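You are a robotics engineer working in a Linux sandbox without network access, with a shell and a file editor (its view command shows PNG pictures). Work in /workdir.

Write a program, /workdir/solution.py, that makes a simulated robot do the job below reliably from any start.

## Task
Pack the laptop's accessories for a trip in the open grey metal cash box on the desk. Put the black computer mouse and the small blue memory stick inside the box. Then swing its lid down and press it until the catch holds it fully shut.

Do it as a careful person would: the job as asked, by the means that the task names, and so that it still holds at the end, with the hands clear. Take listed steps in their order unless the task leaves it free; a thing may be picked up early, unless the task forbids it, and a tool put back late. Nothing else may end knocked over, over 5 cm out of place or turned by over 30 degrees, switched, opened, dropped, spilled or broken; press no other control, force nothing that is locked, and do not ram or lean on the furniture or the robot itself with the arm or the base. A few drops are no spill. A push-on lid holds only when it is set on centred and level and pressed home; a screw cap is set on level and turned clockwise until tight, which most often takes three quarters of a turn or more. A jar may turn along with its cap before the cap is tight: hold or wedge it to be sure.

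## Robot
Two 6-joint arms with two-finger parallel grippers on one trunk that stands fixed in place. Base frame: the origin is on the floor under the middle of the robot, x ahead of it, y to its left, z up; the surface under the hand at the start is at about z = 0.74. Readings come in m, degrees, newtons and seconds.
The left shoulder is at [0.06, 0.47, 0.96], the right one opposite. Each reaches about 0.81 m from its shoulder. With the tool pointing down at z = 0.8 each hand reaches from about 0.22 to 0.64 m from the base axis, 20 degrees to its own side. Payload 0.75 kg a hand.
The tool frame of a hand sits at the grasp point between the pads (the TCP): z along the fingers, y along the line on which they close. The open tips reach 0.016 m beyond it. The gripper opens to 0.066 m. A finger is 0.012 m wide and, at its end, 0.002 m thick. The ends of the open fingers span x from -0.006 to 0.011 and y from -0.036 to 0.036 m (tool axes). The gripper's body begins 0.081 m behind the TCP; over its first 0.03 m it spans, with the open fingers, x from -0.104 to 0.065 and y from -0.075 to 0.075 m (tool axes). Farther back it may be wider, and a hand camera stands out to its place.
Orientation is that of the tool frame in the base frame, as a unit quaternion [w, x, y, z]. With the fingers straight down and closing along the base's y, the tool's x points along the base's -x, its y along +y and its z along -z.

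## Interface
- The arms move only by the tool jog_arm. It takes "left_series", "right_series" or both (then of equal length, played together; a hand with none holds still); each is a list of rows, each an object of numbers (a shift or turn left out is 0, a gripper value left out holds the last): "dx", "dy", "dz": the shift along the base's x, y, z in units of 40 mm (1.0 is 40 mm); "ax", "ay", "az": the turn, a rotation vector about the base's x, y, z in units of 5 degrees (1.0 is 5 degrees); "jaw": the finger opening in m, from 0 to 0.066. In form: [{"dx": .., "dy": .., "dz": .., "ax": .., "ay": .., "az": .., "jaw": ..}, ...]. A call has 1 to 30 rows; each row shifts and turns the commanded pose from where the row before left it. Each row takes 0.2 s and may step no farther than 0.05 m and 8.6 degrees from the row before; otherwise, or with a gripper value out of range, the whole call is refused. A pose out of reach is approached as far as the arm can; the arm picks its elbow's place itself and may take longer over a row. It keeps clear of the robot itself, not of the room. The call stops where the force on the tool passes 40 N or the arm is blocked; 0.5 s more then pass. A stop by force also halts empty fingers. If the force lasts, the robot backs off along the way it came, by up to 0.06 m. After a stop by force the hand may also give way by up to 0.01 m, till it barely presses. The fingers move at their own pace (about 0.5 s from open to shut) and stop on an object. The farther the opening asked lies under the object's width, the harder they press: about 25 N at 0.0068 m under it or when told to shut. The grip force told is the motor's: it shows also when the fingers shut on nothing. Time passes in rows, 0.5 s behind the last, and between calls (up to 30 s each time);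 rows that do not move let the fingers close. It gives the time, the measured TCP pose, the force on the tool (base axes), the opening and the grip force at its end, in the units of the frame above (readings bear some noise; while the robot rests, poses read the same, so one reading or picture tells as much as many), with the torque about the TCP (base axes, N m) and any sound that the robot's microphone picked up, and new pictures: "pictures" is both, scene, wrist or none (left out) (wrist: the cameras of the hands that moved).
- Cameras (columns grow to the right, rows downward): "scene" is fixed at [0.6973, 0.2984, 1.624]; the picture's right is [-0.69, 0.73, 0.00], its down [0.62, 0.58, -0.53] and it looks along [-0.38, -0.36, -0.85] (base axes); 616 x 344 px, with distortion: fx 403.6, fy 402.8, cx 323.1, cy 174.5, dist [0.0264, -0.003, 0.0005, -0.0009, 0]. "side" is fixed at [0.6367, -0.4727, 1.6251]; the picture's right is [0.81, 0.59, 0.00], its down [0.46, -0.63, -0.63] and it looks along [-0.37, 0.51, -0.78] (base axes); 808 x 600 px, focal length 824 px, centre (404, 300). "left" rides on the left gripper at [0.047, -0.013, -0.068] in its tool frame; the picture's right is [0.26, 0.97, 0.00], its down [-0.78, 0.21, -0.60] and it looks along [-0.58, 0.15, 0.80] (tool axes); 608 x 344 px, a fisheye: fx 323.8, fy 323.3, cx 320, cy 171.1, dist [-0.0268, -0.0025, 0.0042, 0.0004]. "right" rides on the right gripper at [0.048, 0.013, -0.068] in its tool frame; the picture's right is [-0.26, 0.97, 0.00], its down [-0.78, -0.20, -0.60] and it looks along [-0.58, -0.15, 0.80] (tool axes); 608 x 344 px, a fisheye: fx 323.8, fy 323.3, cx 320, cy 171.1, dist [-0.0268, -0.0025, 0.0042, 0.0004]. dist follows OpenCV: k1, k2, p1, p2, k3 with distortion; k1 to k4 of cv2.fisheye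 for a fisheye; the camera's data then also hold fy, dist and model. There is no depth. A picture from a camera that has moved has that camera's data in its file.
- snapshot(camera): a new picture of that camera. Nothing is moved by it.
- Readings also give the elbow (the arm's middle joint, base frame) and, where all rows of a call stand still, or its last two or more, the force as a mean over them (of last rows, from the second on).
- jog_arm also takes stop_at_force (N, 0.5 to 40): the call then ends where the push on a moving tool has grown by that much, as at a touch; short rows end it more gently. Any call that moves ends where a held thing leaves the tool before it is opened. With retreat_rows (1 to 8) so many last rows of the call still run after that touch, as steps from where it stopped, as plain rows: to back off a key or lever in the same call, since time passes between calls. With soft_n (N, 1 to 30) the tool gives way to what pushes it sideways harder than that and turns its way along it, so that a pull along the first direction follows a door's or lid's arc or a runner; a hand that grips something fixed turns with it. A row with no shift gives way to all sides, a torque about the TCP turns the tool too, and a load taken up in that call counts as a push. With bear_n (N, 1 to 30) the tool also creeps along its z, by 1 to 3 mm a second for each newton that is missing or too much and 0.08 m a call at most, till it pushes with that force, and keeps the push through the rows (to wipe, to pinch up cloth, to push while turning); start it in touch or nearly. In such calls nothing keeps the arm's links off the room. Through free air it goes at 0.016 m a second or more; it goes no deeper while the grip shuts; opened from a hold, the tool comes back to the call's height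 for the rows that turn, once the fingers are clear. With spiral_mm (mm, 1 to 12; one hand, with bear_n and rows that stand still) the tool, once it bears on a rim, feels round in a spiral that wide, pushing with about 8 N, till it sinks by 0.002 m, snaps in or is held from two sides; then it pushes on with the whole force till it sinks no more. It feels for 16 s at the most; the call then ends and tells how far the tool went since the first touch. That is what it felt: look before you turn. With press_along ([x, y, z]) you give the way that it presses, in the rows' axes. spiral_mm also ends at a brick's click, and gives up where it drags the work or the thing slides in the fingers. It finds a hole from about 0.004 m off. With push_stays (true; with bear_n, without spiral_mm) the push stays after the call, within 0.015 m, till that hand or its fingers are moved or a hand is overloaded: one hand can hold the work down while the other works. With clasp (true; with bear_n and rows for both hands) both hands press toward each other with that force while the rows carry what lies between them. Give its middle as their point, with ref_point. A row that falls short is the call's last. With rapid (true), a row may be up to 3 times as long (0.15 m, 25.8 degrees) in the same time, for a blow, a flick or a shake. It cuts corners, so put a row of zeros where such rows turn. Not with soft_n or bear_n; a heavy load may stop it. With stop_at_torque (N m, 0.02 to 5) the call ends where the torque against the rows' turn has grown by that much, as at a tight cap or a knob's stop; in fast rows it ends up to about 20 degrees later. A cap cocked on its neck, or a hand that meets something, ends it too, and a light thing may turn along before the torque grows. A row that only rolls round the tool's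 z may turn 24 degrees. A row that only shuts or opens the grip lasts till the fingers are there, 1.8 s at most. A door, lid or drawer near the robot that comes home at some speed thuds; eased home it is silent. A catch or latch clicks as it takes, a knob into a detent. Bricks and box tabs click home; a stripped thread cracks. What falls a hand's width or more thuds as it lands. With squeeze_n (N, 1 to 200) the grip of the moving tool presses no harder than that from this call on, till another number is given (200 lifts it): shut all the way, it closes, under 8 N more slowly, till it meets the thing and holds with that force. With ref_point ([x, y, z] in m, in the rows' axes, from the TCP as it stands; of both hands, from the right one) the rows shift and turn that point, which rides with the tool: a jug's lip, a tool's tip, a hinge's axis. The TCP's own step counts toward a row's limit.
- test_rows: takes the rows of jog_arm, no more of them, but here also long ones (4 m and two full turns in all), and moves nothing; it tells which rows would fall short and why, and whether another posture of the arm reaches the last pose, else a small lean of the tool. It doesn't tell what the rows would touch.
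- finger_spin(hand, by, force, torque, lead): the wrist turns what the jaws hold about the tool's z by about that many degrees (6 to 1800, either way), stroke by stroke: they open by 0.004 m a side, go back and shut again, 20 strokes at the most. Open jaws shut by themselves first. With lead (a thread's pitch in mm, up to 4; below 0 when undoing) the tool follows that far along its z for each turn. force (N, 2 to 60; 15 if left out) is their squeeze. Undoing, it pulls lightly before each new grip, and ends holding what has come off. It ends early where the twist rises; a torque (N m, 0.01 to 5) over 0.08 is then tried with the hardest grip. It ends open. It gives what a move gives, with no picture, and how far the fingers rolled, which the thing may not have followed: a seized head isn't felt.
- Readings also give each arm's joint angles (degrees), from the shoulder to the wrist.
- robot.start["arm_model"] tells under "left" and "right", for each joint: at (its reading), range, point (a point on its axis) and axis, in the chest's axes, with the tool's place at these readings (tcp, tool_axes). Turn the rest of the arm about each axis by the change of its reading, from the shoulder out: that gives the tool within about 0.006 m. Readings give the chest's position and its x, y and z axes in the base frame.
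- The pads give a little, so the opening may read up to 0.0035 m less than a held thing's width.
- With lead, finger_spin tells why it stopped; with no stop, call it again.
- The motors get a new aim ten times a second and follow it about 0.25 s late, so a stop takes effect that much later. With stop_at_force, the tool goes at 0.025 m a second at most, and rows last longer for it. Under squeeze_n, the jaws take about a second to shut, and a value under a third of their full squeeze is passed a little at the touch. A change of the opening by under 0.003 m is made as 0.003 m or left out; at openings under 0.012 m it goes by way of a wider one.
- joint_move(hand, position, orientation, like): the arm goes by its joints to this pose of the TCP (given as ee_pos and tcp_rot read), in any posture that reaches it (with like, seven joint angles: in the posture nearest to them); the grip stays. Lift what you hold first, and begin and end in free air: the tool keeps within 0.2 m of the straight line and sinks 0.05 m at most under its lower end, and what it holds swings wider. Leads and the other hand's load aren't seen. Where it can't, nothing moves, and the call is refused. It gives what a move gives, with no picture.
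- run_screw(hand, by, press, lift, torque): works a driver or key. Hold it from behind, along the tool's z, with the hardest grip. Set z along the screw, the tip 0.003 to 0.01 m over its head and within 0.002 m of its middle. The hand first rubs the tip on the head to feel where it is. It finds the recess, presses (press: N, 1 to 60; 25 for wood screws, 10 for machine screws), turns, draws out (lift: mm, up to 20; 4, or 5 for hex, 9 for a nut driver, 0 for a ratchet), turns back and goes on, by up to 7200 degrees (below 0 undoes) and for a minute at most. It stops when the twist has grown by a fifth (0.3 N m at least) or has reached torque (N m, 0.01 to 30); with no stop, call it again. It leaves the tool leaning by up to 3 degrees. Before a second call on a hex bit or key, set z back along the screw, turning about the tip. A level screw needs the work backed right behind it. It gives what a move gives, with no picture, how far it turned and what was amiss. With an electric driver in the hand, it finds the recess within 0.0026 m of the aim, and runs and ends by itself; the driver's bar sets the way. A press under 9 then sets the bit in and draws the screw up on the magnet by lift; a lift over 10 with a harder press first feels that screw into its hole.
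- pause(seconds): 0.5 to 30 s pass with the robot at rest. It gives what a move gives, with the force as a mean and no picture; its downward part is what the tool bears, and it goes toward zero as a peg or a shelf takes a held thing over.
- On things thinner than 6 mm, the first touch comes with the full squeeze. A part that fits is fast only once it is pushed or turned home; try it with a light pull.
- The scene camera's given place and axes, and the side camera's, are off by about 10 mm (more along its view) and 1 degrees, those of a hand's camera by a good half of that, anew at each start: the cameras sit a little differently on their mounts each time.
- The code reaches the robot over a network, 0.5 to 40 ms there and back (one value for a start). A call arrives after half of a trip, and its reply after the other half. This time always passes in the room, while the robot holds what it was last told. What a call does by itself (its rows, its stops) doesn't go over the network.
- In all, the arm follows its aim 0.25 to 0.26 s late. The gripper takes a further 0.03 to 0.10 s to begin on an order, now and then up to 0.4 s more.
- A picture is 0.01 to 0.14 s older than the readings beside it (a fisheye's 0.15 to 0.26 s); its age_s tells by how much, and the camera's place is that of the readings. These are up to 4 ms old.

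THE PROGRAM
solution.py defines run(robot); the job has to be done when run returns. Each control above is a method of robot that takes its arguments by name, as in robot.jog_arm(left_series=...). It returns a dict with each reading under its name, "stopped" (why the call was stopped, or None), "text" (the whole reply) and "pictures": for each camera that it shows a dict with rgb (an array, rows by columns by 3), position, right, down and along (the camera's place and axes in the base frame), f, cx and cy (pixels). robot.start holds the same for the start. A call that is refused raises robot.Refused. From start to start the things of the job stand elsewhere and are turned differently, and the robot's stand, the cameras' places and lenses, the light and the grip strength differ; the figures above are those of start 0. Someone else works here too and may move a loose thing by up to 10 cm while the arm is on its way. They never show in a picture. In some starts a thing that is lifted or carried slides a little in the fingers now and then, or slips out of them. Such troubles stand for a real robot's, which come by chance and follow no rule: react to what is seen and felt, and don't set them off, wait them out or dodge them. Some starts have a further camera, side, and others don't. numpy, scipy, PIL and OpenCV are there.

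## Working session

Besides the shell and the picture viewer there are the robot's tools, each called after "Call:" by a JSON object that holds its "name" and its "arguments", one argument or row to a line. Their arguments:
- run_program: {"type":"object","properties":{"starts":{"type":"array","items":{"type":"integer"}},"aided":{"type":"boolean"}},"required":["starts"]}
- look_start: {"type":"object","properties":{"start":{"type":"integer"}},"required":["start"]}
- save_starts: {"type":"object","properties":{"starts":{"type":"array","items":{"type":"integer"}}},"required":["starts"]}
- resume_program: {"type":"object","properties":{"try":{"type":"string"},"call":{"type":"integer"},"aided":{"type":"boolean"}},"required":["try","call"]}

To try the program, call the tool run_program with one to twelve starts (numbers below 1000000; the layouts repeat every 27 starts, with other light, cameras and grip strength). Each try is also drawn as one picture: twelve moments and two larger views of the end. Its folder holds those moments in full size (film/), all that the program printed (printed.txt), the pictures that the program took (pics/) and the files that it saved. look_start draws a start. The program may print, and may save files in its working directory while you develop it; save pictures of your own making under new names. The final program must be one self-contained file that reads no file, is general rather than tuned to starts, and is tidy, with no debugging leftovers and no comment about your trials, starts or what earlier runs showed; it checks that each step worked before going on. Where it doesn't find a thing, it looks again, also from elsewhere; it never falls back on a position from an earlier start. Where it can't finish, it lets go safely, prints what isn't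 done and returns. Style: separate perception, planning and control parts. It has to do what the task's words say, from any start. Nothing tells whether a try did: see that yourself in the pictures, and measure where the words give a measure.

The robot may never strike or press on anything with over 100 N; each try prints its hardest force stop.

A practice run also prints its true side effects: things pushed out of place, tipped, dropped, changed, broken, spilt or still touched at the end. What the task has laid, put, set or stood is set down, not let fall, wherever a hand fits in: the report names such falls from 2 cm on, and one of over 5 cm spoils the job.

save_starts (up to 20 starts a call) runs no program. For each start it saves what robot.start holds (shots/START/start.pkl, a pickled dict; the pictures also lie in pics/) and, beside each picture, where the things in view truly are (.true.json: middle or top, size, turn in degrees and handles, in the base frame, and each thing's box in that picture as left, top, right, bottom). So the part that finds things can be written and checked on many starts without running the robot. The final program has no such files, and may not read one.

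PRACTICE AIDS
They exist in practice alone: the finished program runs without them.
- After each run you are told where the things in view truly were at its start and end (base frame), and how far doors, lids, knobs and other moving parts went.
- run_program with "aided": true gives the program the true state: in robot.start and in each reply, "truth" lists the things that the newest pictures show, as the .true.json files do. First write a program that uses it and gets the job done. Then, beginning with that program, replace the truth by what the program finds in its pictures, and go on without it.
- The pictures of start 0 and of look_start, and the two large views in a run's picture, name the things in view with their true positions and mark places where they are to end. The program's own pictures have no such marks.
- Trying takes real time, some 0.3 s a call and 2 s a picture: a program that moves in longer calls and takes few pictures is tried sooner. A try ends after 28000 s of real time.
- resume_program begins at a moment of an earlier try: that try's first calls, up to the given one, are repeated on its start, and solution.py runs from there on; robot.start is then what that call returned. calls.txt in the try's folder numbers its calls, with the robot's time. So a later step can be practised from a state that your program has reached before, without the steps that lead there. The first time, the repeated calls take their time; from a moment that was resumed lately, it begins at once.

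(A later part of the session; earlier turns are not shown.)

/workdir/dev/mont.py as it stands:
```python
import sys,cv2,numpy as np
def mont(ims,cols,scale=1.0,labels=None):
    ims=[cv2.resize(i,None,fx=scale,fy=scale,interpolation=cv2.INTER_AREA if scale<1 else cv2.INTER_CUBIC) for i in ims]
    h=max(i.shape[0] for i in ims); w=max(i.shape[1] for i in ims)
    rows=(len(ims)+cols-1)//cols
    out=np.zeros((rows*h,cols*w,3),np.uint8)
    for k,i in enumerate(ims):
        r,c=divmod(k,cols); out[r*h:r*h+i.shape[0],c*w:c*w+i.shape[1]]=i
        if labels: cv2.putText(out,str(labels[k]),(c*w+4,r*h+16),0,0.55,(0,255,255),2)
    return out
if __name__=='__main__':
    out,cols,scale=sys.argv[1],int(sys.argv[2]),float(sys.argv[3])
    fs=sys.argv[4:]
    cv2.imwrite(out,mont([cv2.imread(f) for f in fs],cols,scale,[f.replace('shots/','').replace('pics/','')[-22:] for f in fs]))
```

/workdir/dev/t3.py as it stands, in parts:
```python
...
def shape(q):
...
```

Call:
{"name": "run_program", "arguments": {
  "starts": [1045,1047,1088,1051,1052,1053,1054,1055,1056,1057,1058,1059]
}}

```text
start 1045: the program ran to its end; ended at 239 s after 160 calls; force stops 0; side effects: none; picture: runs/035_start1045/film.png
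truly, at the start (base frame, m): computer mouse middle [0.44, 0.117, 0.757], turned 78.0 degrees; cash box top [0.432, -0.078, 0.744], turned -167.0 degrees; memory stick middle [0.274, 0.145, 0.744], turned -171.0 degrees; cash box lid middle [0.461, -0.205, 0.874], turned to 105.0 degrees (shut 0.0, open 105.0); cash box middle [0.432, -0.078, 0.766], turned -167.0 degrees; laptop enter key middle [0.507, 0.292, 0.757], slid to -0.0 (shut 0.0, open 0.001)
truly, at the end (base frame, m): computer mouse middle [0.4, -0.081, 0.761], turned 101.0 degrees; cash box top [0.432, -0.078, 0.744], turned -167.0 degrees; memory stick middle [0.471, -0.066, 0.748], turned -79.0 degrees; cash box lid middle [0.431, -0.076, 0.816], turned to -0.0 degrees (shut 0.0, open 105.0)
truly, parts that move: cash box lid turns from 0 (shut) to 105 (open) degrees: 105 at the start, -0 to 105 on the way, -0 at the end; laptop enter key slides from 0 (shut) to 1 (open) mm: -0 at the start, -0 to -0 on the way, -0 at the end; laptop delete key slides from 0 (shut) to 1 (open) mm: -0 at the start, -0 to -0 on the way, -0 at the end; laptop power button slides from 0 (shut) to 1 (open) mm: -0 at the start, -0 to -0 on the way, -0 at the end; laptop semicolon key slides from 0 (shut) to 1 (open) mm: -0 at the start, -0 to -0 on the way, -0 at the end; laptop period key slides from 0 (shut) to 1 (open) mm: -0 at the start, -0 to -0 on the way, -0 at the end; laptop p key slides from 0 (shut) to 1 (open) mm: -0 at the start, -0 to -0 on the way, -0 at the end; laptop zero key slides from 0 (shut) to 1 (open) mm: -0 at the start, -0 to -0 on the way, -0 at the end
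The mouse and the memory stick are in the box and its lid is shut.

start 1047: the program ran to its end; ended at 285 s after 207 calls; force stops 0; side effects: none; picture: runs/035_start1047/film.png
truly, at the start (base frame, m): computer mouse middle [0.414, 0.032, 0.757], turned 144.0 degrees; cash box top [0.345, -0.148, 0.744], turned -174.0 degrees; memory stick middle [0.246, 0.053, 0.744], turned 75.0 degrees; cash box lid middle [0.358, -0.277, 0.874], turned to 105.0 degrees (shut 0.0, open 105.0); cash box middle [0.345, -0.148, 0.766], turned -174.0 degrees; laptop enter key middle [0.457, 0.192, 0.757], slid to -0.0 (shut 0.0, open 0.001); laptop period key middle [0.434, 0.238, 0.757], slid to -0.0 (shut 0.0, open 0.001); laptop semicolon key middle [0.457, 0.227, 0.757], slid to -0.0 (shut 0.0, open 0.001); laptop delete key middle [0.502, 0.188, 0.757], slid to -0.0 (shut 0.0, open 0.001); laptop p key middle [0.479, 0.227, 0.757], slid to -0.0 (shut 0.0, open 0.001); laptop comma key middle [0.434, 0.261, 0.757], slid to -0.0 (shut 0.0, open 0.001); laptop l key middle [0.457, 0.249, 0.757], slid to -0.0 (shut 0.0, open 0.001); laptop power button middle [0.532, 0.17, 0.757], slid to -0.0 (shut 0.0, open 0.001); laptop zero key middle [0.502, 0.227, 0.757], slid to -0.0 (shut 0.0, open 0.001); laptop o key middle [0.479, 0.249, 0.757], slid to -0.0 (shut 0.0, open 0.001); laptop m key middle [0.434, 0.283, 0.757], slid to -0.0 (shut 0.0, open 0.001)
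truly, at the end (base frame, m): computer mouse middle [0.38, -0.144, 0.761], turned -39.0 degrees; memory stick middle [0.278, -0.148, 0.748], turned 49.0 degrees; cash box lid middle [0.345, -0.146, 0.816], turned to -0.0 degrees (shut 0.0, open 105.0); tied cable hank middle [0.486, -0.776, 0.778], turned -29.0 degrees
truly, parts that move: cash box lid turns from 0 (shut) to 105 (open) degrees: 105 at the start, -0 to 105 on the way, -0 at the end; laptop enter key slides from 0 (shut) to 1 (open) mm: -0 at the start, -0 to -0 on the way, -0 at the end; laptop period key slides from 0 (shut) to 1 (open) mm: -0 at the start, -0 to -0 on the way, -0 at the end; laptop semicolon key slides from 0 (shut) to 1 (open) mm: -0 at the start, -0 to -0 on the way, -0 at the end; laptop delete key slides from 0 (shut) to 1 (open) mm: -0 at the start, -0 to -0 on the way, -0 at the end; laptop p key slides from 0 (shut) to 1 (open) mm: -0 at the start, -0 to -0 on the way, -0 at the end; laptop comma key slides from 0 (shut) to 1 (open) mm: -0 at the start, -0 to -0 on the way, -0 at the end; laptop l key slides from 0 (shut) to 1 (open) mm: -0 at the start, -0 to -0 on the way, -0 at the end
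The mouse and the memory stick are in the box and its lid is shut.

start 1088: the program ran to its end; ended at 315 s after 214 calls; force stops 0; side effects: none; picture: runs/035_start1088/film.png
truly, at the start (base frame, m): computer mouse middle [0.534, 0.136, 0.757], turned -5.0 degrees; cash box top [0.42, -0.107, 0.744], turned 77.0 degrees; memory stick middle [0.272, 0.21, 0.744], turned -130.0 degrees; cash box lid middle [0.293, -0.078, 0.874], turned to 105.0 degrees (shut 0.0, open 105.0); cash box middle [0.42, -0.107, 0.766], turned 77.0 degrees; laptop enter key middle [0.457, 0.242, 0.757], slid to -0.0 (shut 0.0, open 0.001); laptop period key middle [0.434, 0.288, 0.757], slid to -0.0 (shut 0.0, open 0.001); laptop semicolon key middle [0.457, 0.277, 0.757], slid to -0.0 (shut 0.0, open 0.001); laptop comma key middle [0.434, 0.311, 0.757], slid to -0.0 (shut 0.0, open 0.001); laptop delete key middle [0.502, 0.238, 0.757], slid to -0.0 (shut 0.0, open 0.001); laptop l key middle [0.457, 0.299, 0.757], slid to -0.0 (shut 0.0, open 0.001); laptop p key middle [0.479, 0.277, 0.757], slid to -0.0 (shut 0.0, open 0.001); laptop m key middle [0.434, 0.333, 0.757], slid to -0.0 (shut 0.0, open 0.001); laptop power button middle [0.532, 0.22, 0.757], slid to -0.0 (shut 0.0, open 0.001); laptop o key middle [0.479, 0.299, 0.757], slid to -0.0 (shut 0.0, open 0.001); laptop k key middle [0.457, 0.322, 0.757], slid to -0.0 (shut 0.0, open 0.001)
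truly, at the end (base frame, m): computer mouse middle [0.442, -0.061, 0.761], turned -67.0 degrees; cash box top [0.42, -0.107, 0.744], turned 77.0 degrees; memory stick middle [0.43, -0.177, 0.748], turned 116.0 degrees; cash box lid middle [0.422, -0.107, 0.816], turned to -0.0 degrees (shut 0.0, open 105.0); document envelope middle [0.544, 0.771, 0.962], turned -89.0 degrees; stuffed envelope middle [0.555, 0.776, 0.967], turned -93.0 degrees; agenda middle [0.552, 0.767, 0.947], turned -89.0 degrees; magazine middle [0.554, 0.772, 0.955], turned -89.0 degrees; report middle [0.553, 0.773, 0.937], turned -88.0 degrees; document envelope middle [0.541, 0.774, 0.895], turned -91.0 degrees; stuffed envelope middle [0.544, 0.785, 0.901], turned -87.0 degrees; tied cable hank middle [0.486, -0.726, 0.778], turned -29.0 degrees; laptop shift key middle [0.434, 0.495, 0.757], slid to -0.0 (shut 0.0, open 0.001); report middle [0.554, 0.784, 0.885], turned -88.0 degrees; time book middle [0.553, 0.773, 0.875], turned -88.0 degrees; tied cable hank middle [0.42, -0.835, 0.763], turned -30.0 degrees
truly, parts that move: cash box lid turns from 0 (shut) to 105 (open) degrees: 105 at the start, -0 to 105 on the way, -0 at the end; laptop enter key slides from 0 (shut) to 1 (open) mm: -0 at the start, -0 to -0 on the way, -0 at the end; laptop period key slides from 0 (shut) to 1 (open) mm: -0 at the start, -0 to -0 on the way, -0 at the end; laptop semicolon key slides from 0 (shut) to 1 (open) mm: -0 at the start, -0 to -0 on the way, -0 at the end; laptop comma key slides from 0 (shut) to 1 (open) mm: -0 at the start, -0 to -0 on the way, -0 at the end; laptop delete key slides from 0 (shut) to 1 (open) mm: -0 at the start, -0 to -0 on the way, -0 at the end; laptop l key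 slides from 0 (shut) to 1 (open) mm: -0 at the start, -0 to -0 on the way, -0 at the end; laptop p key slides from 0 (shut) to 1 (open) mm: -0 at the start, -0 to -0 on the way, -0 at the end
The mouse and the memory stick are in the box and its lid is shut.

start 1051: the program ran to its end; ended at 264 s after 174 calls; force stops 0; side effects: none; picture: runs/035_start1051/film.png
truly, at the start (base frame, m): computer mouse middle [0.504, 0.161, 0.757], turned -106.0 degrees; cash box top [0.416, -0.079, 0.744], turned -91.0 degrees; memory stick middle [0.343, 0.201, 0.744], turned -38.0 degrees; cash box lid middle [0.546, -0.082, 0.874], turned to 105.0 degrees (shut 0.0, open 105.0); cash box middle [0.416, -0.079, 0.766], turned -91.0 degrees
truly, at the end (base frame, m): computer mouse middle [0.418, -0.049, 0.761], turned -21.0 degrees; cash box top [0.416, -0.079, 0.744], turned -91.0 degrees; memory stick middle [0.417, -0.132, 0.748], turned 103.0 degrees; cash box lid middle [0.414, -0.079, 0.816], turned to -0.0 degrees (shut 0.0, open 105.0)
truly, parts that move: cash box lid turns from 0 (shut) to 105 (open) degrees: 105 at the start, -0 to 105 on the way, -0 at the end; laptop enter key slides from 0 (shut) to 1 (open) mm: -0 at the start, -0 to -0 on the way, -0 at the end; laptop period key slides from 0 (shut) to 1 (open) mm: -0 at the start, -0 to -0 on the way, -0 at the end; laptop semicolon key slides from 0 (shut) to 1 (open) mm: -0 at the start, -0 to -0 on the way, -0 at the end; laptop delete key slides from 0 (shut) to 1 (open) mm: -0 at the start, -0 to -0 on the way, -0 at the end; laptop p key slides from 0 (shut) to 1 (open) mm: -0 at the start, -0 to -0 on the way, -0 at the end; laptop comma key slides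 from 0 (shut) to 1 (open) mm: -0 at the start, -0 to -0 on the way, -0 at the end; laptop l key slides from 0 (shut) to 1 (open) mm: -0 at the start, -0 to -0 on the way, -0 at the end
The mouse and the memory stick are in the box and its lid is shut.

start 1052: the program ran to its end; ended at 272 s after 158 calls; force stops 0; side effects: none; picture: runs/035_start1052/film.png
truly, at the start (base frame, m): computer mouse middle [0.563, 0.146, 0.757], turned 175.0 degrees; cash box top [0.37, -0.035, 0.744], turned -168.0 degrees; memory stick middle [0.371, 0.161, 0.744], turned -144.0 degrees; cash box lid middle [0.396, -0.162, 0.874], turned to 105.0 degrees (shut 0.0, open 105.0); cash box middle [0.37, -0.035, 0.766], turned -168.0 degrees; laptop enter key middle [0.507, 0.292, 0.757], slid to -0.0 (shut 0.0, open 0.001); laptop period key middle [0.484, 0.338, 0.757], slid to -0.0 (shut 0.0, open 0.001); laptop semicolon key middle [0.507, 0.327, 0.757], slid to -0.0 (shut 0.0, open 0.001); laptop comma key middle [0.484, 0.361, 0.757], slid to -0.0 (shut 0.0, open 0.001); laptop delete key middle [0.552, 0.288, 0.757], slid to -0.0 (shut 0.0, open 0.001); laptop l key middle [0.507, 0.349, 0.757], slid to -0.0 (shut 0.0, open 0.001); laptop p key middle [0.529, 0.327, 0.757], slid to -0.0 (shut 0.0, open 0.001); laptop m key middle [0.484, 0.383, 0.757], slid to -0.0 (shut 0.0, open 0.001); laptop o key middle [0.529, 0.349, 0.757], slid to -0.0 (shut 0.0, open 0.001); laptop k key middle [0.507, 0.372, 0.757], slid to -0.0 (shut 0.0, open 0.001); laptop power button middle [0.582, 0.27, 0.757], slid to -0.0 (shut 0.0, open 0.001)
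truly, at the end (base frame, m): computer mouse middle [0.397, -0.023, 0.761], turned 103.0 degrees; memory stick middle [0.316, -0.037, 0.748], turned -124.0 degrees; cash box lid middle [0.37, -0.033, 0.816], turned to -0.0 degrees (shut 0.0, open 105.0)
truly, parts that move: cash box lid turns from 0 (shut) to 105 (open) degrees: 105 at the start, -0 to 105 on the way, -0 at the end; laptop enter key slides from 0 (shut) to 1 (open) mm: -0 at the start, -0 to -0 on the way, -0 at the end; laptop period key slides from 0 (shut) to 1 (open) mm: -0 at the start, -0 to -0 on the way, -0 at the end; laptop semicolon key slides from 0 (shut) to 1 (open) mm: -0 at the start, -0 to -0 on the way, -0 at the end; laptop comma key slides from 0 (shut) to 1 (open) mm: -0 at the start, -0 to -0 on the way, -0 at the end; laptop delete key slides from 0 (shut) to 1 (open) mm: -0 at the start, -0 to -0 on the way, -0 at the end; laptop l key slides from 0 (shut) to 1 (open) mm: -0 at the start, -0 to -0 on the way, -0 at the end; laptop p key slides from 0 (shut) to 1 (open) mm: -0 at the start, -0 to -0 on the way, -0 at the end
The mouse and the memory stick are in the box and its lid is shut.

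start 1053: the program ran to its end; ended at 325 s after 219 calls; force stops 0; side effects: none; picture: runs/035_start1053/film.png
truly, at the start (base frame, m): computer mouse middle [0.542, 0.091, 0.757], turned 85.0 degrees; cash box top [0.389, -0.156, 0.744], turned -18.0 degrees; memory stick middle [0.235, 0.067, 0.744], turned 132.0 degrees; cash box lid middle [0.43, -0.032, 0.874], turned to 105.0 degrees (shut 0.0, open 105.0); cash box middle [0.389, -0.156, 0.766], turned -18.0 degrees; laptop enter key middle [0.457, 0.242, 0.757], slid to -0.0 (shut 0.0, open 0.001); laptop period key middle [0.434, 0.288, 0.757], slid to -0.0 (shut 0.0, open 0.001); laptop semicolon key middle [0.457, 0.277, 0.757], slid to -0.0 (shut 0.0, open 0.001); laptop delete key middle [0.502, 0.238, 0.757], slid to -0.0 (shut 0.0, open 0.001); laptop comma key middle [0.434, 0.311, 0.757], slid to -0.0 (shut 0.0, open 0.001); laptop p key middle [0.479, 0.277, 0.757], slid to -0.0 (shut 0.0, open 0.001); laptop l key middle [0.457, 0.299, 0.757], slid to -0.0 (shut 0.0, open 0.001); laptop power button middle [0.532, 0.22, 0.757], slid to -0.0 (shut 0.0, open 0.001); laptop zero key middle [0.502, 0.277, 0.757], slid to -0.0 (shut 0.0, open 0.001); laptop o key middle [0.479, 0.299, 0.757], slid to -0.0 (shut 0.0, open 0.001); laptop m key middle [0.434, 0.333, 0.757], slid to -0.0 (shut 0.0, open 0.001)
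truly, at the end (base frame, m): computer mouse middle [0.346, -0.129, 0.761], turned 129.0 degrees; memory stick middle [0.432, -0.17, 0.748], turned 14.0 degrees; cash box lid middle [0.388, -0.158, 0.816], turned to -0.0 degrees (shut 0.0, open 105.0); document envelope middle [0.544, 0.771, 0.962], turned -89.0 degrees; stuffed envelope middle [0.555, 0.776, 0.967], turned -93.0 degrees; agenda middle [0.552, 0.767, 0.947], turned -89.0 degrees; magazine middle [0.554, 0.772, 0.955], turned -89.0 degrees; report middle [0.553, 0.773, 0.937], turned -88.0 degrees; document envelope middle [0.541, 0.774, 0.895], turned -91.0 degrees; stuffed envelope middle [0.544, 0.785, 0.901], turned -87.0 degrees; report middle [0.554, 0.784, 0.885], turned -88.0 degrees; time book middle [0.553, 0.773, 0.875], turned -88.0 degrees; laptop shift key middle [0.434, 0.495, 0.757], slid to -0.0 (shut 0.0, open 0.001); tied cable hank middle [0.486, -0.726, 0.778], turned -29.0 degrees; tied cable hank middle [0.42, -0.835, 0.763], turned -30.0 degrees; stuffed envelope middle [0.546, 0.778, 0.843], turned -91.0 degrees
truly, parts that move: cash box lid turns from 0 (shut) to 105 (open) degrees: 105 at the start, -0 to 105 on the way, -0 at the end; laptop enter key slides from 0 (shut) to 1 (open) mm: -0 at the start, -0 to -0 on the way, -0 at the end; laptop period key slides from 0 (shut) to 1 (open) mm: -0 at the start, -0 to -0 on the way, -0 at the end; laptop semicolon key slides from 0 (shut) to 1 (open) mm: -0 at the start, -0 to -0 on the way, -0 at the end; laptop delete key slides from 0 (shut) to 1 (open) mm: -0 at the start, -0 to -0 on the way, -0 at the end; laptop comma key slides from 0 (shut) to 1 (open) mm: -0 at the start, -0 to -0 on the way, -0 at the end;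 laptop p key slides from 0 (shut) to 1 (open) mm: -0 at the start, -0 to -0 on the way, -0 at the end; laptop l key slides from 0 (shut) to 1 (open) mm: -0 at the start, -0 to -0 on the way, -0 at the end
Trying again: the computer mouse is not where it was expected.
The mouse and the memory stick are in the box and its lid is shut.

start 1054: the program ran to its end; ended at 271 s after 171 calls; force stops 0; side effects: none; picture: runs/035_start1054/film.png
truly, at the start (base frame, m): computer mouse middle [0.537, 0.156, 0.757], turned -107.0 degrees; cash box top [0.454, -0.048, 0.744], turned -159.0 degrees; memory stick middle [0.352, 0.152, 0.744], turned 113.0 degrees; cash box lid middle [0.501, -0.169, 0.874], turned to 105.0 degrees (shut 0.0, open 105.0); cash box middle [0.454, -0.048, 0.766], turned -159.0 degrees
truly, at the end (base frame, m): computer mouse middle [0.408, -0.059, 0.761], turned -82.0 degrees; cash box top [0.454, -0.048, 0.744], turned -159.0 degrees; memory stick middle [0.482, 0.006, 0.748], turned -69.0 degrees; cash box lid middle [0.453, -0.046, 0.816], turned to -0.0 degrees (shut 0.0, open 105.0)
truly, parts that move: cash box lid turns from 0 (shut) to 105 (open) degrees: 105 at the start, -0 to 105 on the way, -0 at the end; laptop enter key slides from 0 (shut) to 1 (open) mm: -0 at the start, -0 to -0 on the way, -0 at the end; laptop period key slides from 0 (shut) to 1 (open) mm: -0 at the start, -0 to -0 on the way, -0 at the end; laptop semicolon key slides from 0 (shut) to 1 (open) mm: -0 at the start, -0 to -0 on the way, -0 at the end; laptop delete key slides from 0 (shut) to 1 (open) mm: -0 at the start, -0 to -0 on the way, -0 at the end; laptop comma key slides from 0 (shut) to 1 (open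) mm: -0 at the start, -0 to -0 on the way, -0 at the end; laptop p key slides from 0 (shut) to 1 (open) mm: -0 at the start, -0 to -0 on the way, -0 at the end; laptop l key slides from 0 (shut) to 1 (open) mm: -0 at the start, -0 to -0 on the way, -0 at the end
The mouse and the memory stick are in the box and its lid is shut.

start 1055: the program ran to its end; ended at 305 s after 226 calls; force stops 0; side effects: none; picture: runs/035_start1055/film.png
truly, at the start (base frame, m): computer mouse middle [0.591, 0.126, 0.757], turned -157.0 degrees; cash box top [0.479, -0.075, 0.744], turned 165.0 degrees; memory stick middle [0.312, 0.218, 0.744], turned -105.0 degrees; cash box lid middle [0.445, -0.201, 0.874], turned to 105.0 degrees (shut 0.0, open 105.0); document envelope middle [0.644, 0.771, 0.962], turned -89.0 degrees; stuffed envelope middle [0.655, 0.776, 0.967], turned -93.0 degrees; agenda middle [0.652, 0.767, 0.947], turned -89.0 degrees; magazine middle [0.654, 0.772, 0.955], turned -89.0 degrees; report middle [0.653, 0.773, 0.937], turned -88.0 degrees; document envelope middle [0.641, 0.774, 0.895], turned -91.0 degrees; cash box middle [0.479, -0.075, 0.766], turned 165.0 degrees; time book middle [0.653, 0.773, 0.875], turned -88.0 degrees; magazine middle [0.653, 0.765, 0.837], turned -88.0 degrees; diary middle [0.645, 0.775, 0.828], turned -90.0 degrees; report middle [0.657, 0.779, 0.817], turned -91.0 degrees; laptop shift key middle [0.534, 0.495, 0.757], slid to -0.0 (shut 0.0, open 0.001)
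truly, at the end (base frame, m): computer mouse middle [0.446, -0.058, 0.761], turned 163.0 degrees; memory stick middle [0.526, -0.092, 0.748], turned -12.0 degrees; cash box lid middle [0.48, -0.073, 0.816], turned to -0.0 degrees (shut 0.0, open 105.0)
truly, parts that move: cash box lid turns from 0 (shut) to 105 (open) degrees: 105 at the start, -0 to 105 on the way, -0 at the end; laptop shift key slides from 0 (shut) to 1 (open) mm: -0 at the start, -0 to -0 on the way, -0 at the end; laptop enter key slides from 0 (shut) to 1 (open) mm: -0 at the start, -0 to -0 on the way, -0 at the end; laptop period key slides from 0 (shut) to 1 (open) mm: -0 at the start, -0 to -0 on the way, -0 at the end; laptop semicolon key slides from 0 (shut) to 1 (open) mm: -0 at the start, -0 to -0 on the way, -0 at the end; laptop delete key slides from 0 (shut) to 1 (open) mm: -0 at the start, -0 to -0 on the way, -0 at the end; laptop comma key slides from 0 (shut) to 1 (open) mm: -0 at the start, -0 to -0 on the way, -0 at the end; laptop p key slides from 0 (shut) to 1 (open) mm: -0 at the start, -0 to -0 on the way, -0 at the end
The mouse and the memory stick are in the box and its lid is shut.

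start 1056: the program ran to its end; ended at 243 s after 163 calls; force stops 0; side effects: none; picture: runs/035_start1056/film.png
truly, at the start (base frame, m): computer mouse middle [0.397, 0.119, 0.757], turned -83.0 degrees; cash box top [0.345, -0.083, 0.744], turned -175.0 degrees; memory stick middle [0.227, 0.134, 0.744], turned -31.0 degrees; cash box lid middle [0.355, -0.213, 0.874], turned to 105.0 degrees (shut 0.0, open 105.0); cash box middle [0.345, -0.083, 0.766], turned -175.0 degrees; laptop enter key middle [0.457, 0.242, 0.757], slid to -0.0 (shut 0.0, open 0.001); laptop period key middle [0.434, 0.288, 0.757], slid to -0.0 (shut 0.0, open 0.001); laptop semicolon key middle [0.457, 0.277, 0.757], slid to -0.0 (shut 0.0, open 0.001); laptop delete key middle [0.502, 0.238, 0.757], slid to -0.0 (shut 0.0, open 0.001); laptop comma key middle [0.434, 0.311, 0.757], slid to -0.0 (shut 0.0, open 0.001); laptop p key middle [0.479, 0.277, 0.757], slid to -0.0 (shut 0.0, open 0.001); laptop l key middle [0.457, 0.299, 0.757], slid to -0.0 (shut 0.0, open 0.001); laptop power button middle [0.532, 0.22, 0.757], slid to -0.0 (shut 0.0, open 0.001); laptop o key middle [0.479, 0.299, 0.757], slid to -0.0 (shut 0.0, open 0.001); laptop zero key middle [0.502, 0.277, 0.757], slid to -0.0 (shut 0.0, open 0.001); laptop m key middle [0.434, 0.333, 0.757], slid to -0.0 (shut 0.0, open 0.001)
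truly, at the end (base frame, m): computer mouse middle [0.319, -0.073, 0.761], turned -96.0 degrees; cash box top [0.345, -0.083, 0.744], turned -175.0 degrees; memory stick middle [0.399, -0.075, 0.748], turned 97.0 degrees; cash box lid middle [0.345, -0.081, 0.816], turned to -0.0 degrees (shut 0.0, open 105.0); tied cable hank middle [0.486, -0.726, 0.778], turned -29.0 degrees; tied cable hank middle [0.42, -0.835, 0.763], turned -30.0 degrees; tied cable hank middle [0.484, -0.722, 0.758], turned -34.0 degrees
truly, parts that move: cash box lid turns from 0 (shut) to 105 (open) degrees: 105 at the start, -0 to 105 on the way, -0 at the end; laptop enter key slides from 0 (shut) to 1 (open) mm: -0 at the start, -0 to -0 on the way, -0 at the end; laptop period key slides from 0 (shut) to 1 (open) mm: -0 at the start, -0 to -0 on the way, -0 at the end; laptop semicolon key slides from 0 (shut) to 1 (open) mm: -0 at the start, -0 to -0 on the way, -0 at the end; laptop delete key slides from 0 (shut) to 1 (open) mm: -0 at the start, -0 to -0 on the way, -0 at the end; laptop comma key slides from 0 (shut) to 1 (open) mm: -0 at the start, -0 to -0 on the way, -0 at the end; laptop p key slides from 0 (shut) to 1 (open) mm: -0 at the start, -0 to -0 on the way, -0 at the end; laptop l key slides from 0 (shut) to 1 (open) mm: -0 at the start, -0 to -0 on the way, -0 at the end
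The mouse and the memory stick are in the box and its lid is shut.

start 1057: the program ran to its end; ended at 224 s after 158 calls; force stops 0; side effects: none; picture: runs/035_start1057/film.png
truly, at the start (base frame, m): computer mouse middle [0.509, 0.007, 0.757], turned -139.0 degrees; cash box top [0.362, -0.158, 0.744], turned 178.0 degrees; memory stick middle [0.326, 0.091, 0.744], turned -83.0 degrees; cash box lid middle [0.357, -0.288, 0.874], turned to 105.0 degrees (shut 0.0, open 105.0); cash box middle [0.362, -0.158, 0.766], turned 178.0 degrees; laptop enter key middle [0.457, 0.192, 0.757], slid to -0.0 (shut 0.0, open 0.001); laptop period key middle [0.434, 0.238, 0.757], slid to -0.0 (shut 0.0, open 0.001); laptop semicolon key middle [0.457, 0.227, 0.757], slid to -0.0 (shut 0.0, open 0.001); laptop comma key middle [0.434, 0.261, 0.757], slid to -0.0 (shut 0.0, open 0.001); laptop delete key middle [0.502, 0.188, 0.757], slid to -0.0 (shut 0.0, open 0.001); laptop l key middle [0.457, 0.249, 0.757], slid to -0.0 (shut 0.0, open 0.001); laptop p key middle [0.479, 0.227, 0.757], slid to -0.0 (shut 0.0, open 0.001); laptop m key middle [0.434, 0.283, 0.757], slid to -0.0 (shut 0.0, open 0.001); laptop o key middle [0.479, 0.249, 0.757], slid to -0.0 (shut 0.0, open 0.001); laptop k key middle [0.457, 0.272, 0.757], slid to -0.0 (shut 0.0, open 0.001); laptop power button middle [0.532, 0.17, 0.757], slid to -0.0 (shut 0.0, open 0.001)
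truly, at the end (base frame, m): computer mouse middle [0.4, -0.158, 0.761], turned 148.0 degrees; cash box top [0.362, -0.158, 0.744], turned 178.0 degrees; memory stick middle [0.297, -0.162, 0.748], turned 30.0 degrees; cash box lid middle [0.362, -0.156, 0.816], turned to -0.0 degrees (shut 0.0, open 105.0); document envelope middle [0.544, 0.721, 0.962], turned -89.0 degrees; stuffed envelope middle [0.555, 0.726, 0.967], turned -93.0 degrees; magazine middle [0.554, 0.722, 0.955], turned -89.0 degrees; agenda middle [0.552, 0.717, 0.947], turned -89.0 degrees; report middle [0.553, 0.723, 0.937], turned -88.0 degrees; document envelope middle [0.541, 0.724, 0.895], turned -91.0 degrees; stuffed envelope middle [0.544, 0.735, 0.901], turned -87.0 degrees; report middle [0.554, 0.734, 0.885], turned -88.0 degrees; time book middle [0.553, 0.723, 0.875], turned -88.0 degrees; stuffed envelope middle [0.546, 0.728, 0.843], turned -91.0 degrees; magazine middle [0.553, 0.715, 0.837], turned -88.0 degrees
truly, parts that move: cash box lid turns from 0 (shut) to 105 (open) degrees: 105 at the start, -0 to 105 on the way, -0 at the end; laptop enter key slides from 0 (shut) to 1 (open) mm: -0 at the start, -0 to -0 on the way, -0 at the end; laptop period key slides from 0 (shut) to 1 (open) mm: -0 at the start, -0 to -0 on the way, -0 at the end; laptop semicolon key slides from 0 (shut) to 1 (open) mm: -0 at the start, -0 to -0 on the way, -0 at the end; laptop comma key slides from 0 (shut) to 1 (open) mm: -0 at the start, -0 to -0 on the way, -0 at the end; laptop delete key slides from 0 (shut) to 1 (open) mm: -0 at the start, -0 to -0 on the way, -0 at the end; laptop l key slides from 0 (shut) to 1 (open) mm: -0 at the start, -0 to -0 on the way, -0 at the end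; laptop p key slides from 0 (shut) to 1 (open) mm: -0 at the start, -0 to -0 on the way, -0 at the end
The mouse and the memory stick are in the box and its lid is shut.

start 1058: the program ran to its end; ended at 381 s after 288 calls; force stops 0; side effects: none; picture: runs/035_start1058/film.png
truly, at the start (base frame, m): computer mouse middle [0.525, 0.114, 0.757], turned -78.0 degrees; cash box top [0.361, -0.122, 0.744], turned -55.0 degrees; memory stick middle [0.248, 0.178, 0.744], turned 128.0 degrees; cash box lid middle [0.468, -0.047, 0.874], turned to 105.0 degrees (shut 0.0, open 105.0); cash box middle [0.361, -0.122, 0.766], turned -55.0 degrees; laptop enter key middle [0.457, 0.242, 0.757], slid to -0.0 (shut 0.0, open 0.001); laptop period key middle [0.434, 0.288, 0.757], slid to -0.0 (shut 0.0, open 0.001); laptop semicolon key middle [0.457, 0.277, 0.757], slid to -0.0 (shut 0.0, open 0.001); laptop comma key middle [0.434, 0.311, 0.757], slid to -0.0 (shut 0.0, open 0.001); laptop delete key middle [0.502, 0.238, 0.757], slid to -0.0 (shut 0.0, open 0.001); laptop l key middle [0.457, 0.299, 0.757], slid to -0.0 (shut 0.0, open 0.001); laptop p key middle [0.479, 0.277, 0.757], slid to -0.0 (shut 0.0, open 0.001); laptop m key middle [0.434, 0.333, 0.757], slid to -0.0 (shut 0.0, open 0.001); laptop o key middle [0.479, 0.299, 0.757], slid to -0.0 (shut 0.0, open 0.001); laptop k key middle [0.457, 0.322, 0.757], slid to -0.0 (shut 0.0, open 0.001); laptop power button middle [0.532, 0.22, 0.757], slid to -0.0 (shut 0.0, open 0.001)
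truly, at the end (base frame, m): computer mouse middle [0.347, -0.069, 0.761], turned -26.0 degrees; memory stick middle [0.401, -0.167, 0.748], turned 160.0 degrees; cash box lid middle [0.359, -0.123, 0.816], turned to -0.0 degrees (shut 0.0, open 105.0); document envelope middle [0.544, 0.771, 0.962], turned -89.0 degrees; agenda middle [0.552, 0.767, 0.947], turned -89.0 degrees; magazine middle [0.554, 0.772, 0.955], turned -89.0 degrees; report middle [0.553, 0.773, 0.937], turned -88.0 degrees; document envelope middle [0.541, 0.774, 0.895], turned -91.0 degrees; report middle [0.554, 0.784, 0.885], turned -88.0 degrees; time book middle [0.553, 0.773, 0.875], turned -88.0 degrees; laptop shift key middle [0.434, 0.495, 0.757], slid to -0.0 (shut 0.0, open 0.001); tied cable hank middle [0.486, -0.726, 0.778], turned -29.0 degrees; laptop z key middle [0.434, 0.468, 0.757], slid to -0.0 (shut 0.0, open 0.001); tied cable hank middle [0.42, -0.835, 0.763], turned -30.0 degrees
truly, parts that move: cash box lid turns from 0 (shut) to 105 (open) degrees: 105 at the start, -0 to 105 on the way, -0 at the end; laptop enter key slides from 0 (shut) to 1 (open) mm: -0 at the start, -0 to -0 on the way, -0 at the end; laptop period key slides from 0 (shut) to 1 (open) mm: -0 at the start, -0 to -0 on the way, -0 at the end; laptop semicolon key slides from 0 (shut) to 1 (open) mm: -0 at the start, -0 to -0 on the way, -0 at the end; laptop comma key slides from 0 (shut) to 1 (open) mm: -0 at the start, -0 to -0 on the way, -0 at the end; laptop delete key slides from 0 (shut) to 1 (open) mm: -0 at the start, -0 to -0 on the way, -0 at the end; laptop l key slides from 0 (shut) to 1 (open) mm: -0 at the start, -0 to -0 on the way, -0 at the end; laptop p key slides from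 0 (shut) to 1 (open) mm: -0 at the start, -0 to -0 on the way, -0 at the end
Trying again: the left arm stopped in row 5 (left hand): the held thing left the tool.
The mouse and the memory stick are in the box and its lid is shut.

start 1059: the program ran to its end; ended at 464 s after 301 calls; force stops 1, the hardest at 40 N; side effects: none; picture: runs/035_start1059/film.png
truly, at the start (base frame, m): computer mouse middle [0.528, 0.09, 0.757], turned 177.0 degrees; cash box top [0.375, -0.127, 0.744], turned 122.0 degrees; memory stick middle [0.283, 0.113, 0.744], turned -93.0 degrees; cash box lid middle [0.265, -0.196, 0.874], turned to 105.0 degrees (shut 0.0, open 105.0); cash box middle [0.375, -0.127, 0.766], turned 122.0 degrees; laptop enter key middle [0.507, 0.192, 0.757], slid to -0.0 (shut 0.0, open 0.001); laptop period key middle [0.484, 0.238, 0.757], slid to -0.0 (shut 0.0, open 0.001); laptop semicolon key middle [0.507, 0.227, 0.757], slid to -0.0 (shut 0.0, open 0.001); laptop comma key middle [0.484, 0.261, 0.757], slid to -0.0 (shut 0.0, open 0.001); laptop l key middle [0.507, 0.249, 0.757], slid to -0.0 (shut 0.0, open 0.001); laptop m key middle [0.484, 0.283, 0.757], slid to -0.0 (shut 0.0, open 0.001); laptop p key middle [0.529, 0.227, 0.757], slid to -0.0 (shut 0.0, open 0.001); laptop delete key middle [0.552, 0.188, 0.757], slid to -0.0 (shut 0.0, open 0.001); laptop k key middle [0.507, 0.272, 0.757], slid to -0.0 (shut 0.0, open 0.001); laptop o key middle [0.529, 0.249, 0.757], slid to -0.0 (shut 0.0, open 0.001); laptop n key middle [0.484, 0.306, 0.757], slid to -0.0 (shut 0.0, open 0.001)
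truly, at the end (base frame, m): computer mouse middle [0.334, -0.095, 0.761], turned 83.0 degrees; cash box top [0.373, -0.127, 0.744], turned 123.0 degrees; memory stick middle [0.413, -0.136, 0.748], turned -180.0 degrees; cash box lid middle [0.374, -0.125, 0.816], turned to -0.0 degrees (shut 0.0, open 105.0)
truly, parts that move: cash box lid turns from 0 (shut) to 105 (open) degrees: 105 at the start, -0 to 105 on the way, -0 at the end; laptop enter key slides from 0 (shut) to 1 (open) mm: -0 at the start, -0 to -0 on the way, -0 at the end; laptop period key slides from 0 (shut) to 1 (open) mm: -0 at the start, -0 to -0 on the way, -0 at the end; laptop semicolon key slides from 0 (shut) to 1 (open) mm: -0 at the start, -0 to -0 on the way, -0 at the end; laptop comma key slides from 0 (shut) to 1 (open) mm: -0 at the start, -0 to -0 on the way, -0 at the end; laptop l key slides from 0 (shut) to 1 (open) mm: -0 at the start, -0 to -0 on the way, -0 at the end; laptop m key slides from 0 (shut) to 1 (open) mm: -0 at the start, -0 to -0 on the way, -0 at the end; laptop p key slides from 0 (shut) to 1 (open) mm: -0 at the start, -0 to -0 on the way, -0 at the end
Trying again: the left arm stopped in row 5 (left hand): the held thing left the tool.
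The mouse and the memory stick are in the box and its lid is shut.
```

```bash
cd /workdir; md5sum solution.py dev/final_v4.py; python - <<'E'
import sys,glob,cv2,os
sys.path.insert(0,'dev')
from mont import mont
ims=[];lab=[]
for d in sorted(glob.glob('runs/035_*')):
    f=cv2.imread(d+'/film.png'); ims.append(cv2.resize(f[f.shape[0]-382:f.shape[0]-22,:640],(616,344))); lab.append(d[-4:]+' end')
for s in ('1058','1059'):
    fs=sorted(glob.glob(f'runs/035_start{s}/pics/*_scene.png'))
    for f in fs[2:4]: ims.append(cv2.imread(f)); lab.append(s+' '+os.path.basename(f)[:3])
cv2.imwrite('pics/end.png',mont(ims,4,.5,lab))
E
```

```text
a6d3132366cb59ed794e139a1c5e4343  solution.py
a6d3132366cb59ed794e139a1c5e4343  dev/final_v4.py
```

View /workdir/pics/end.png

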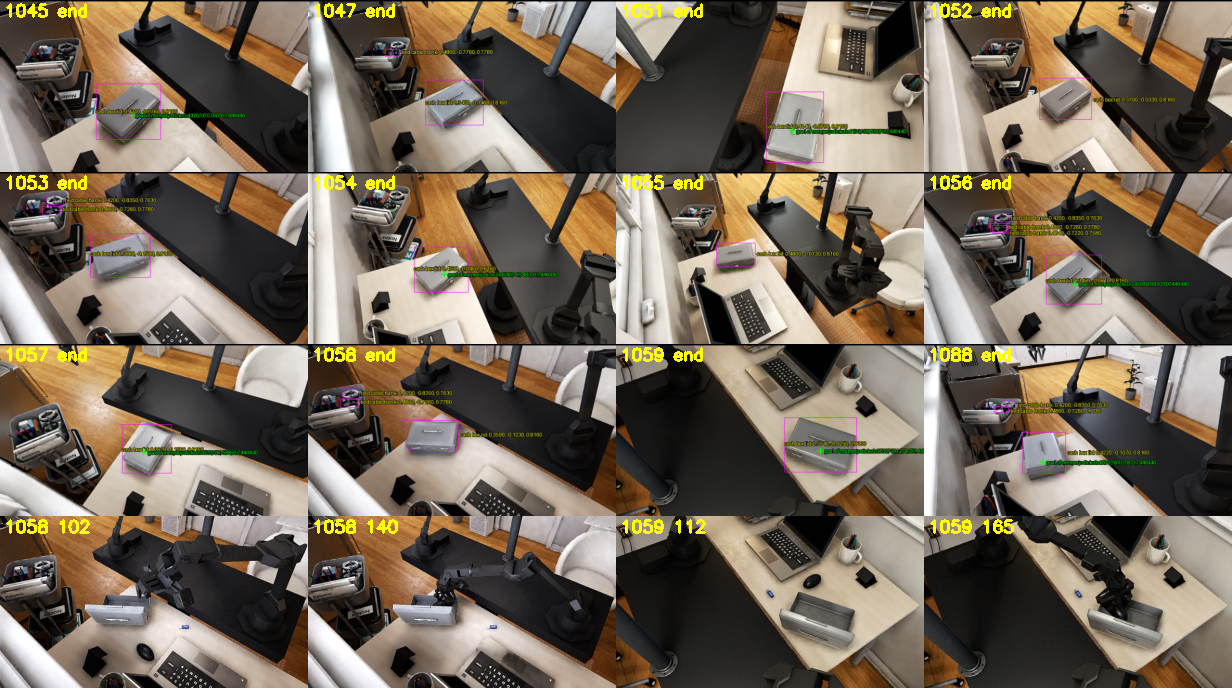

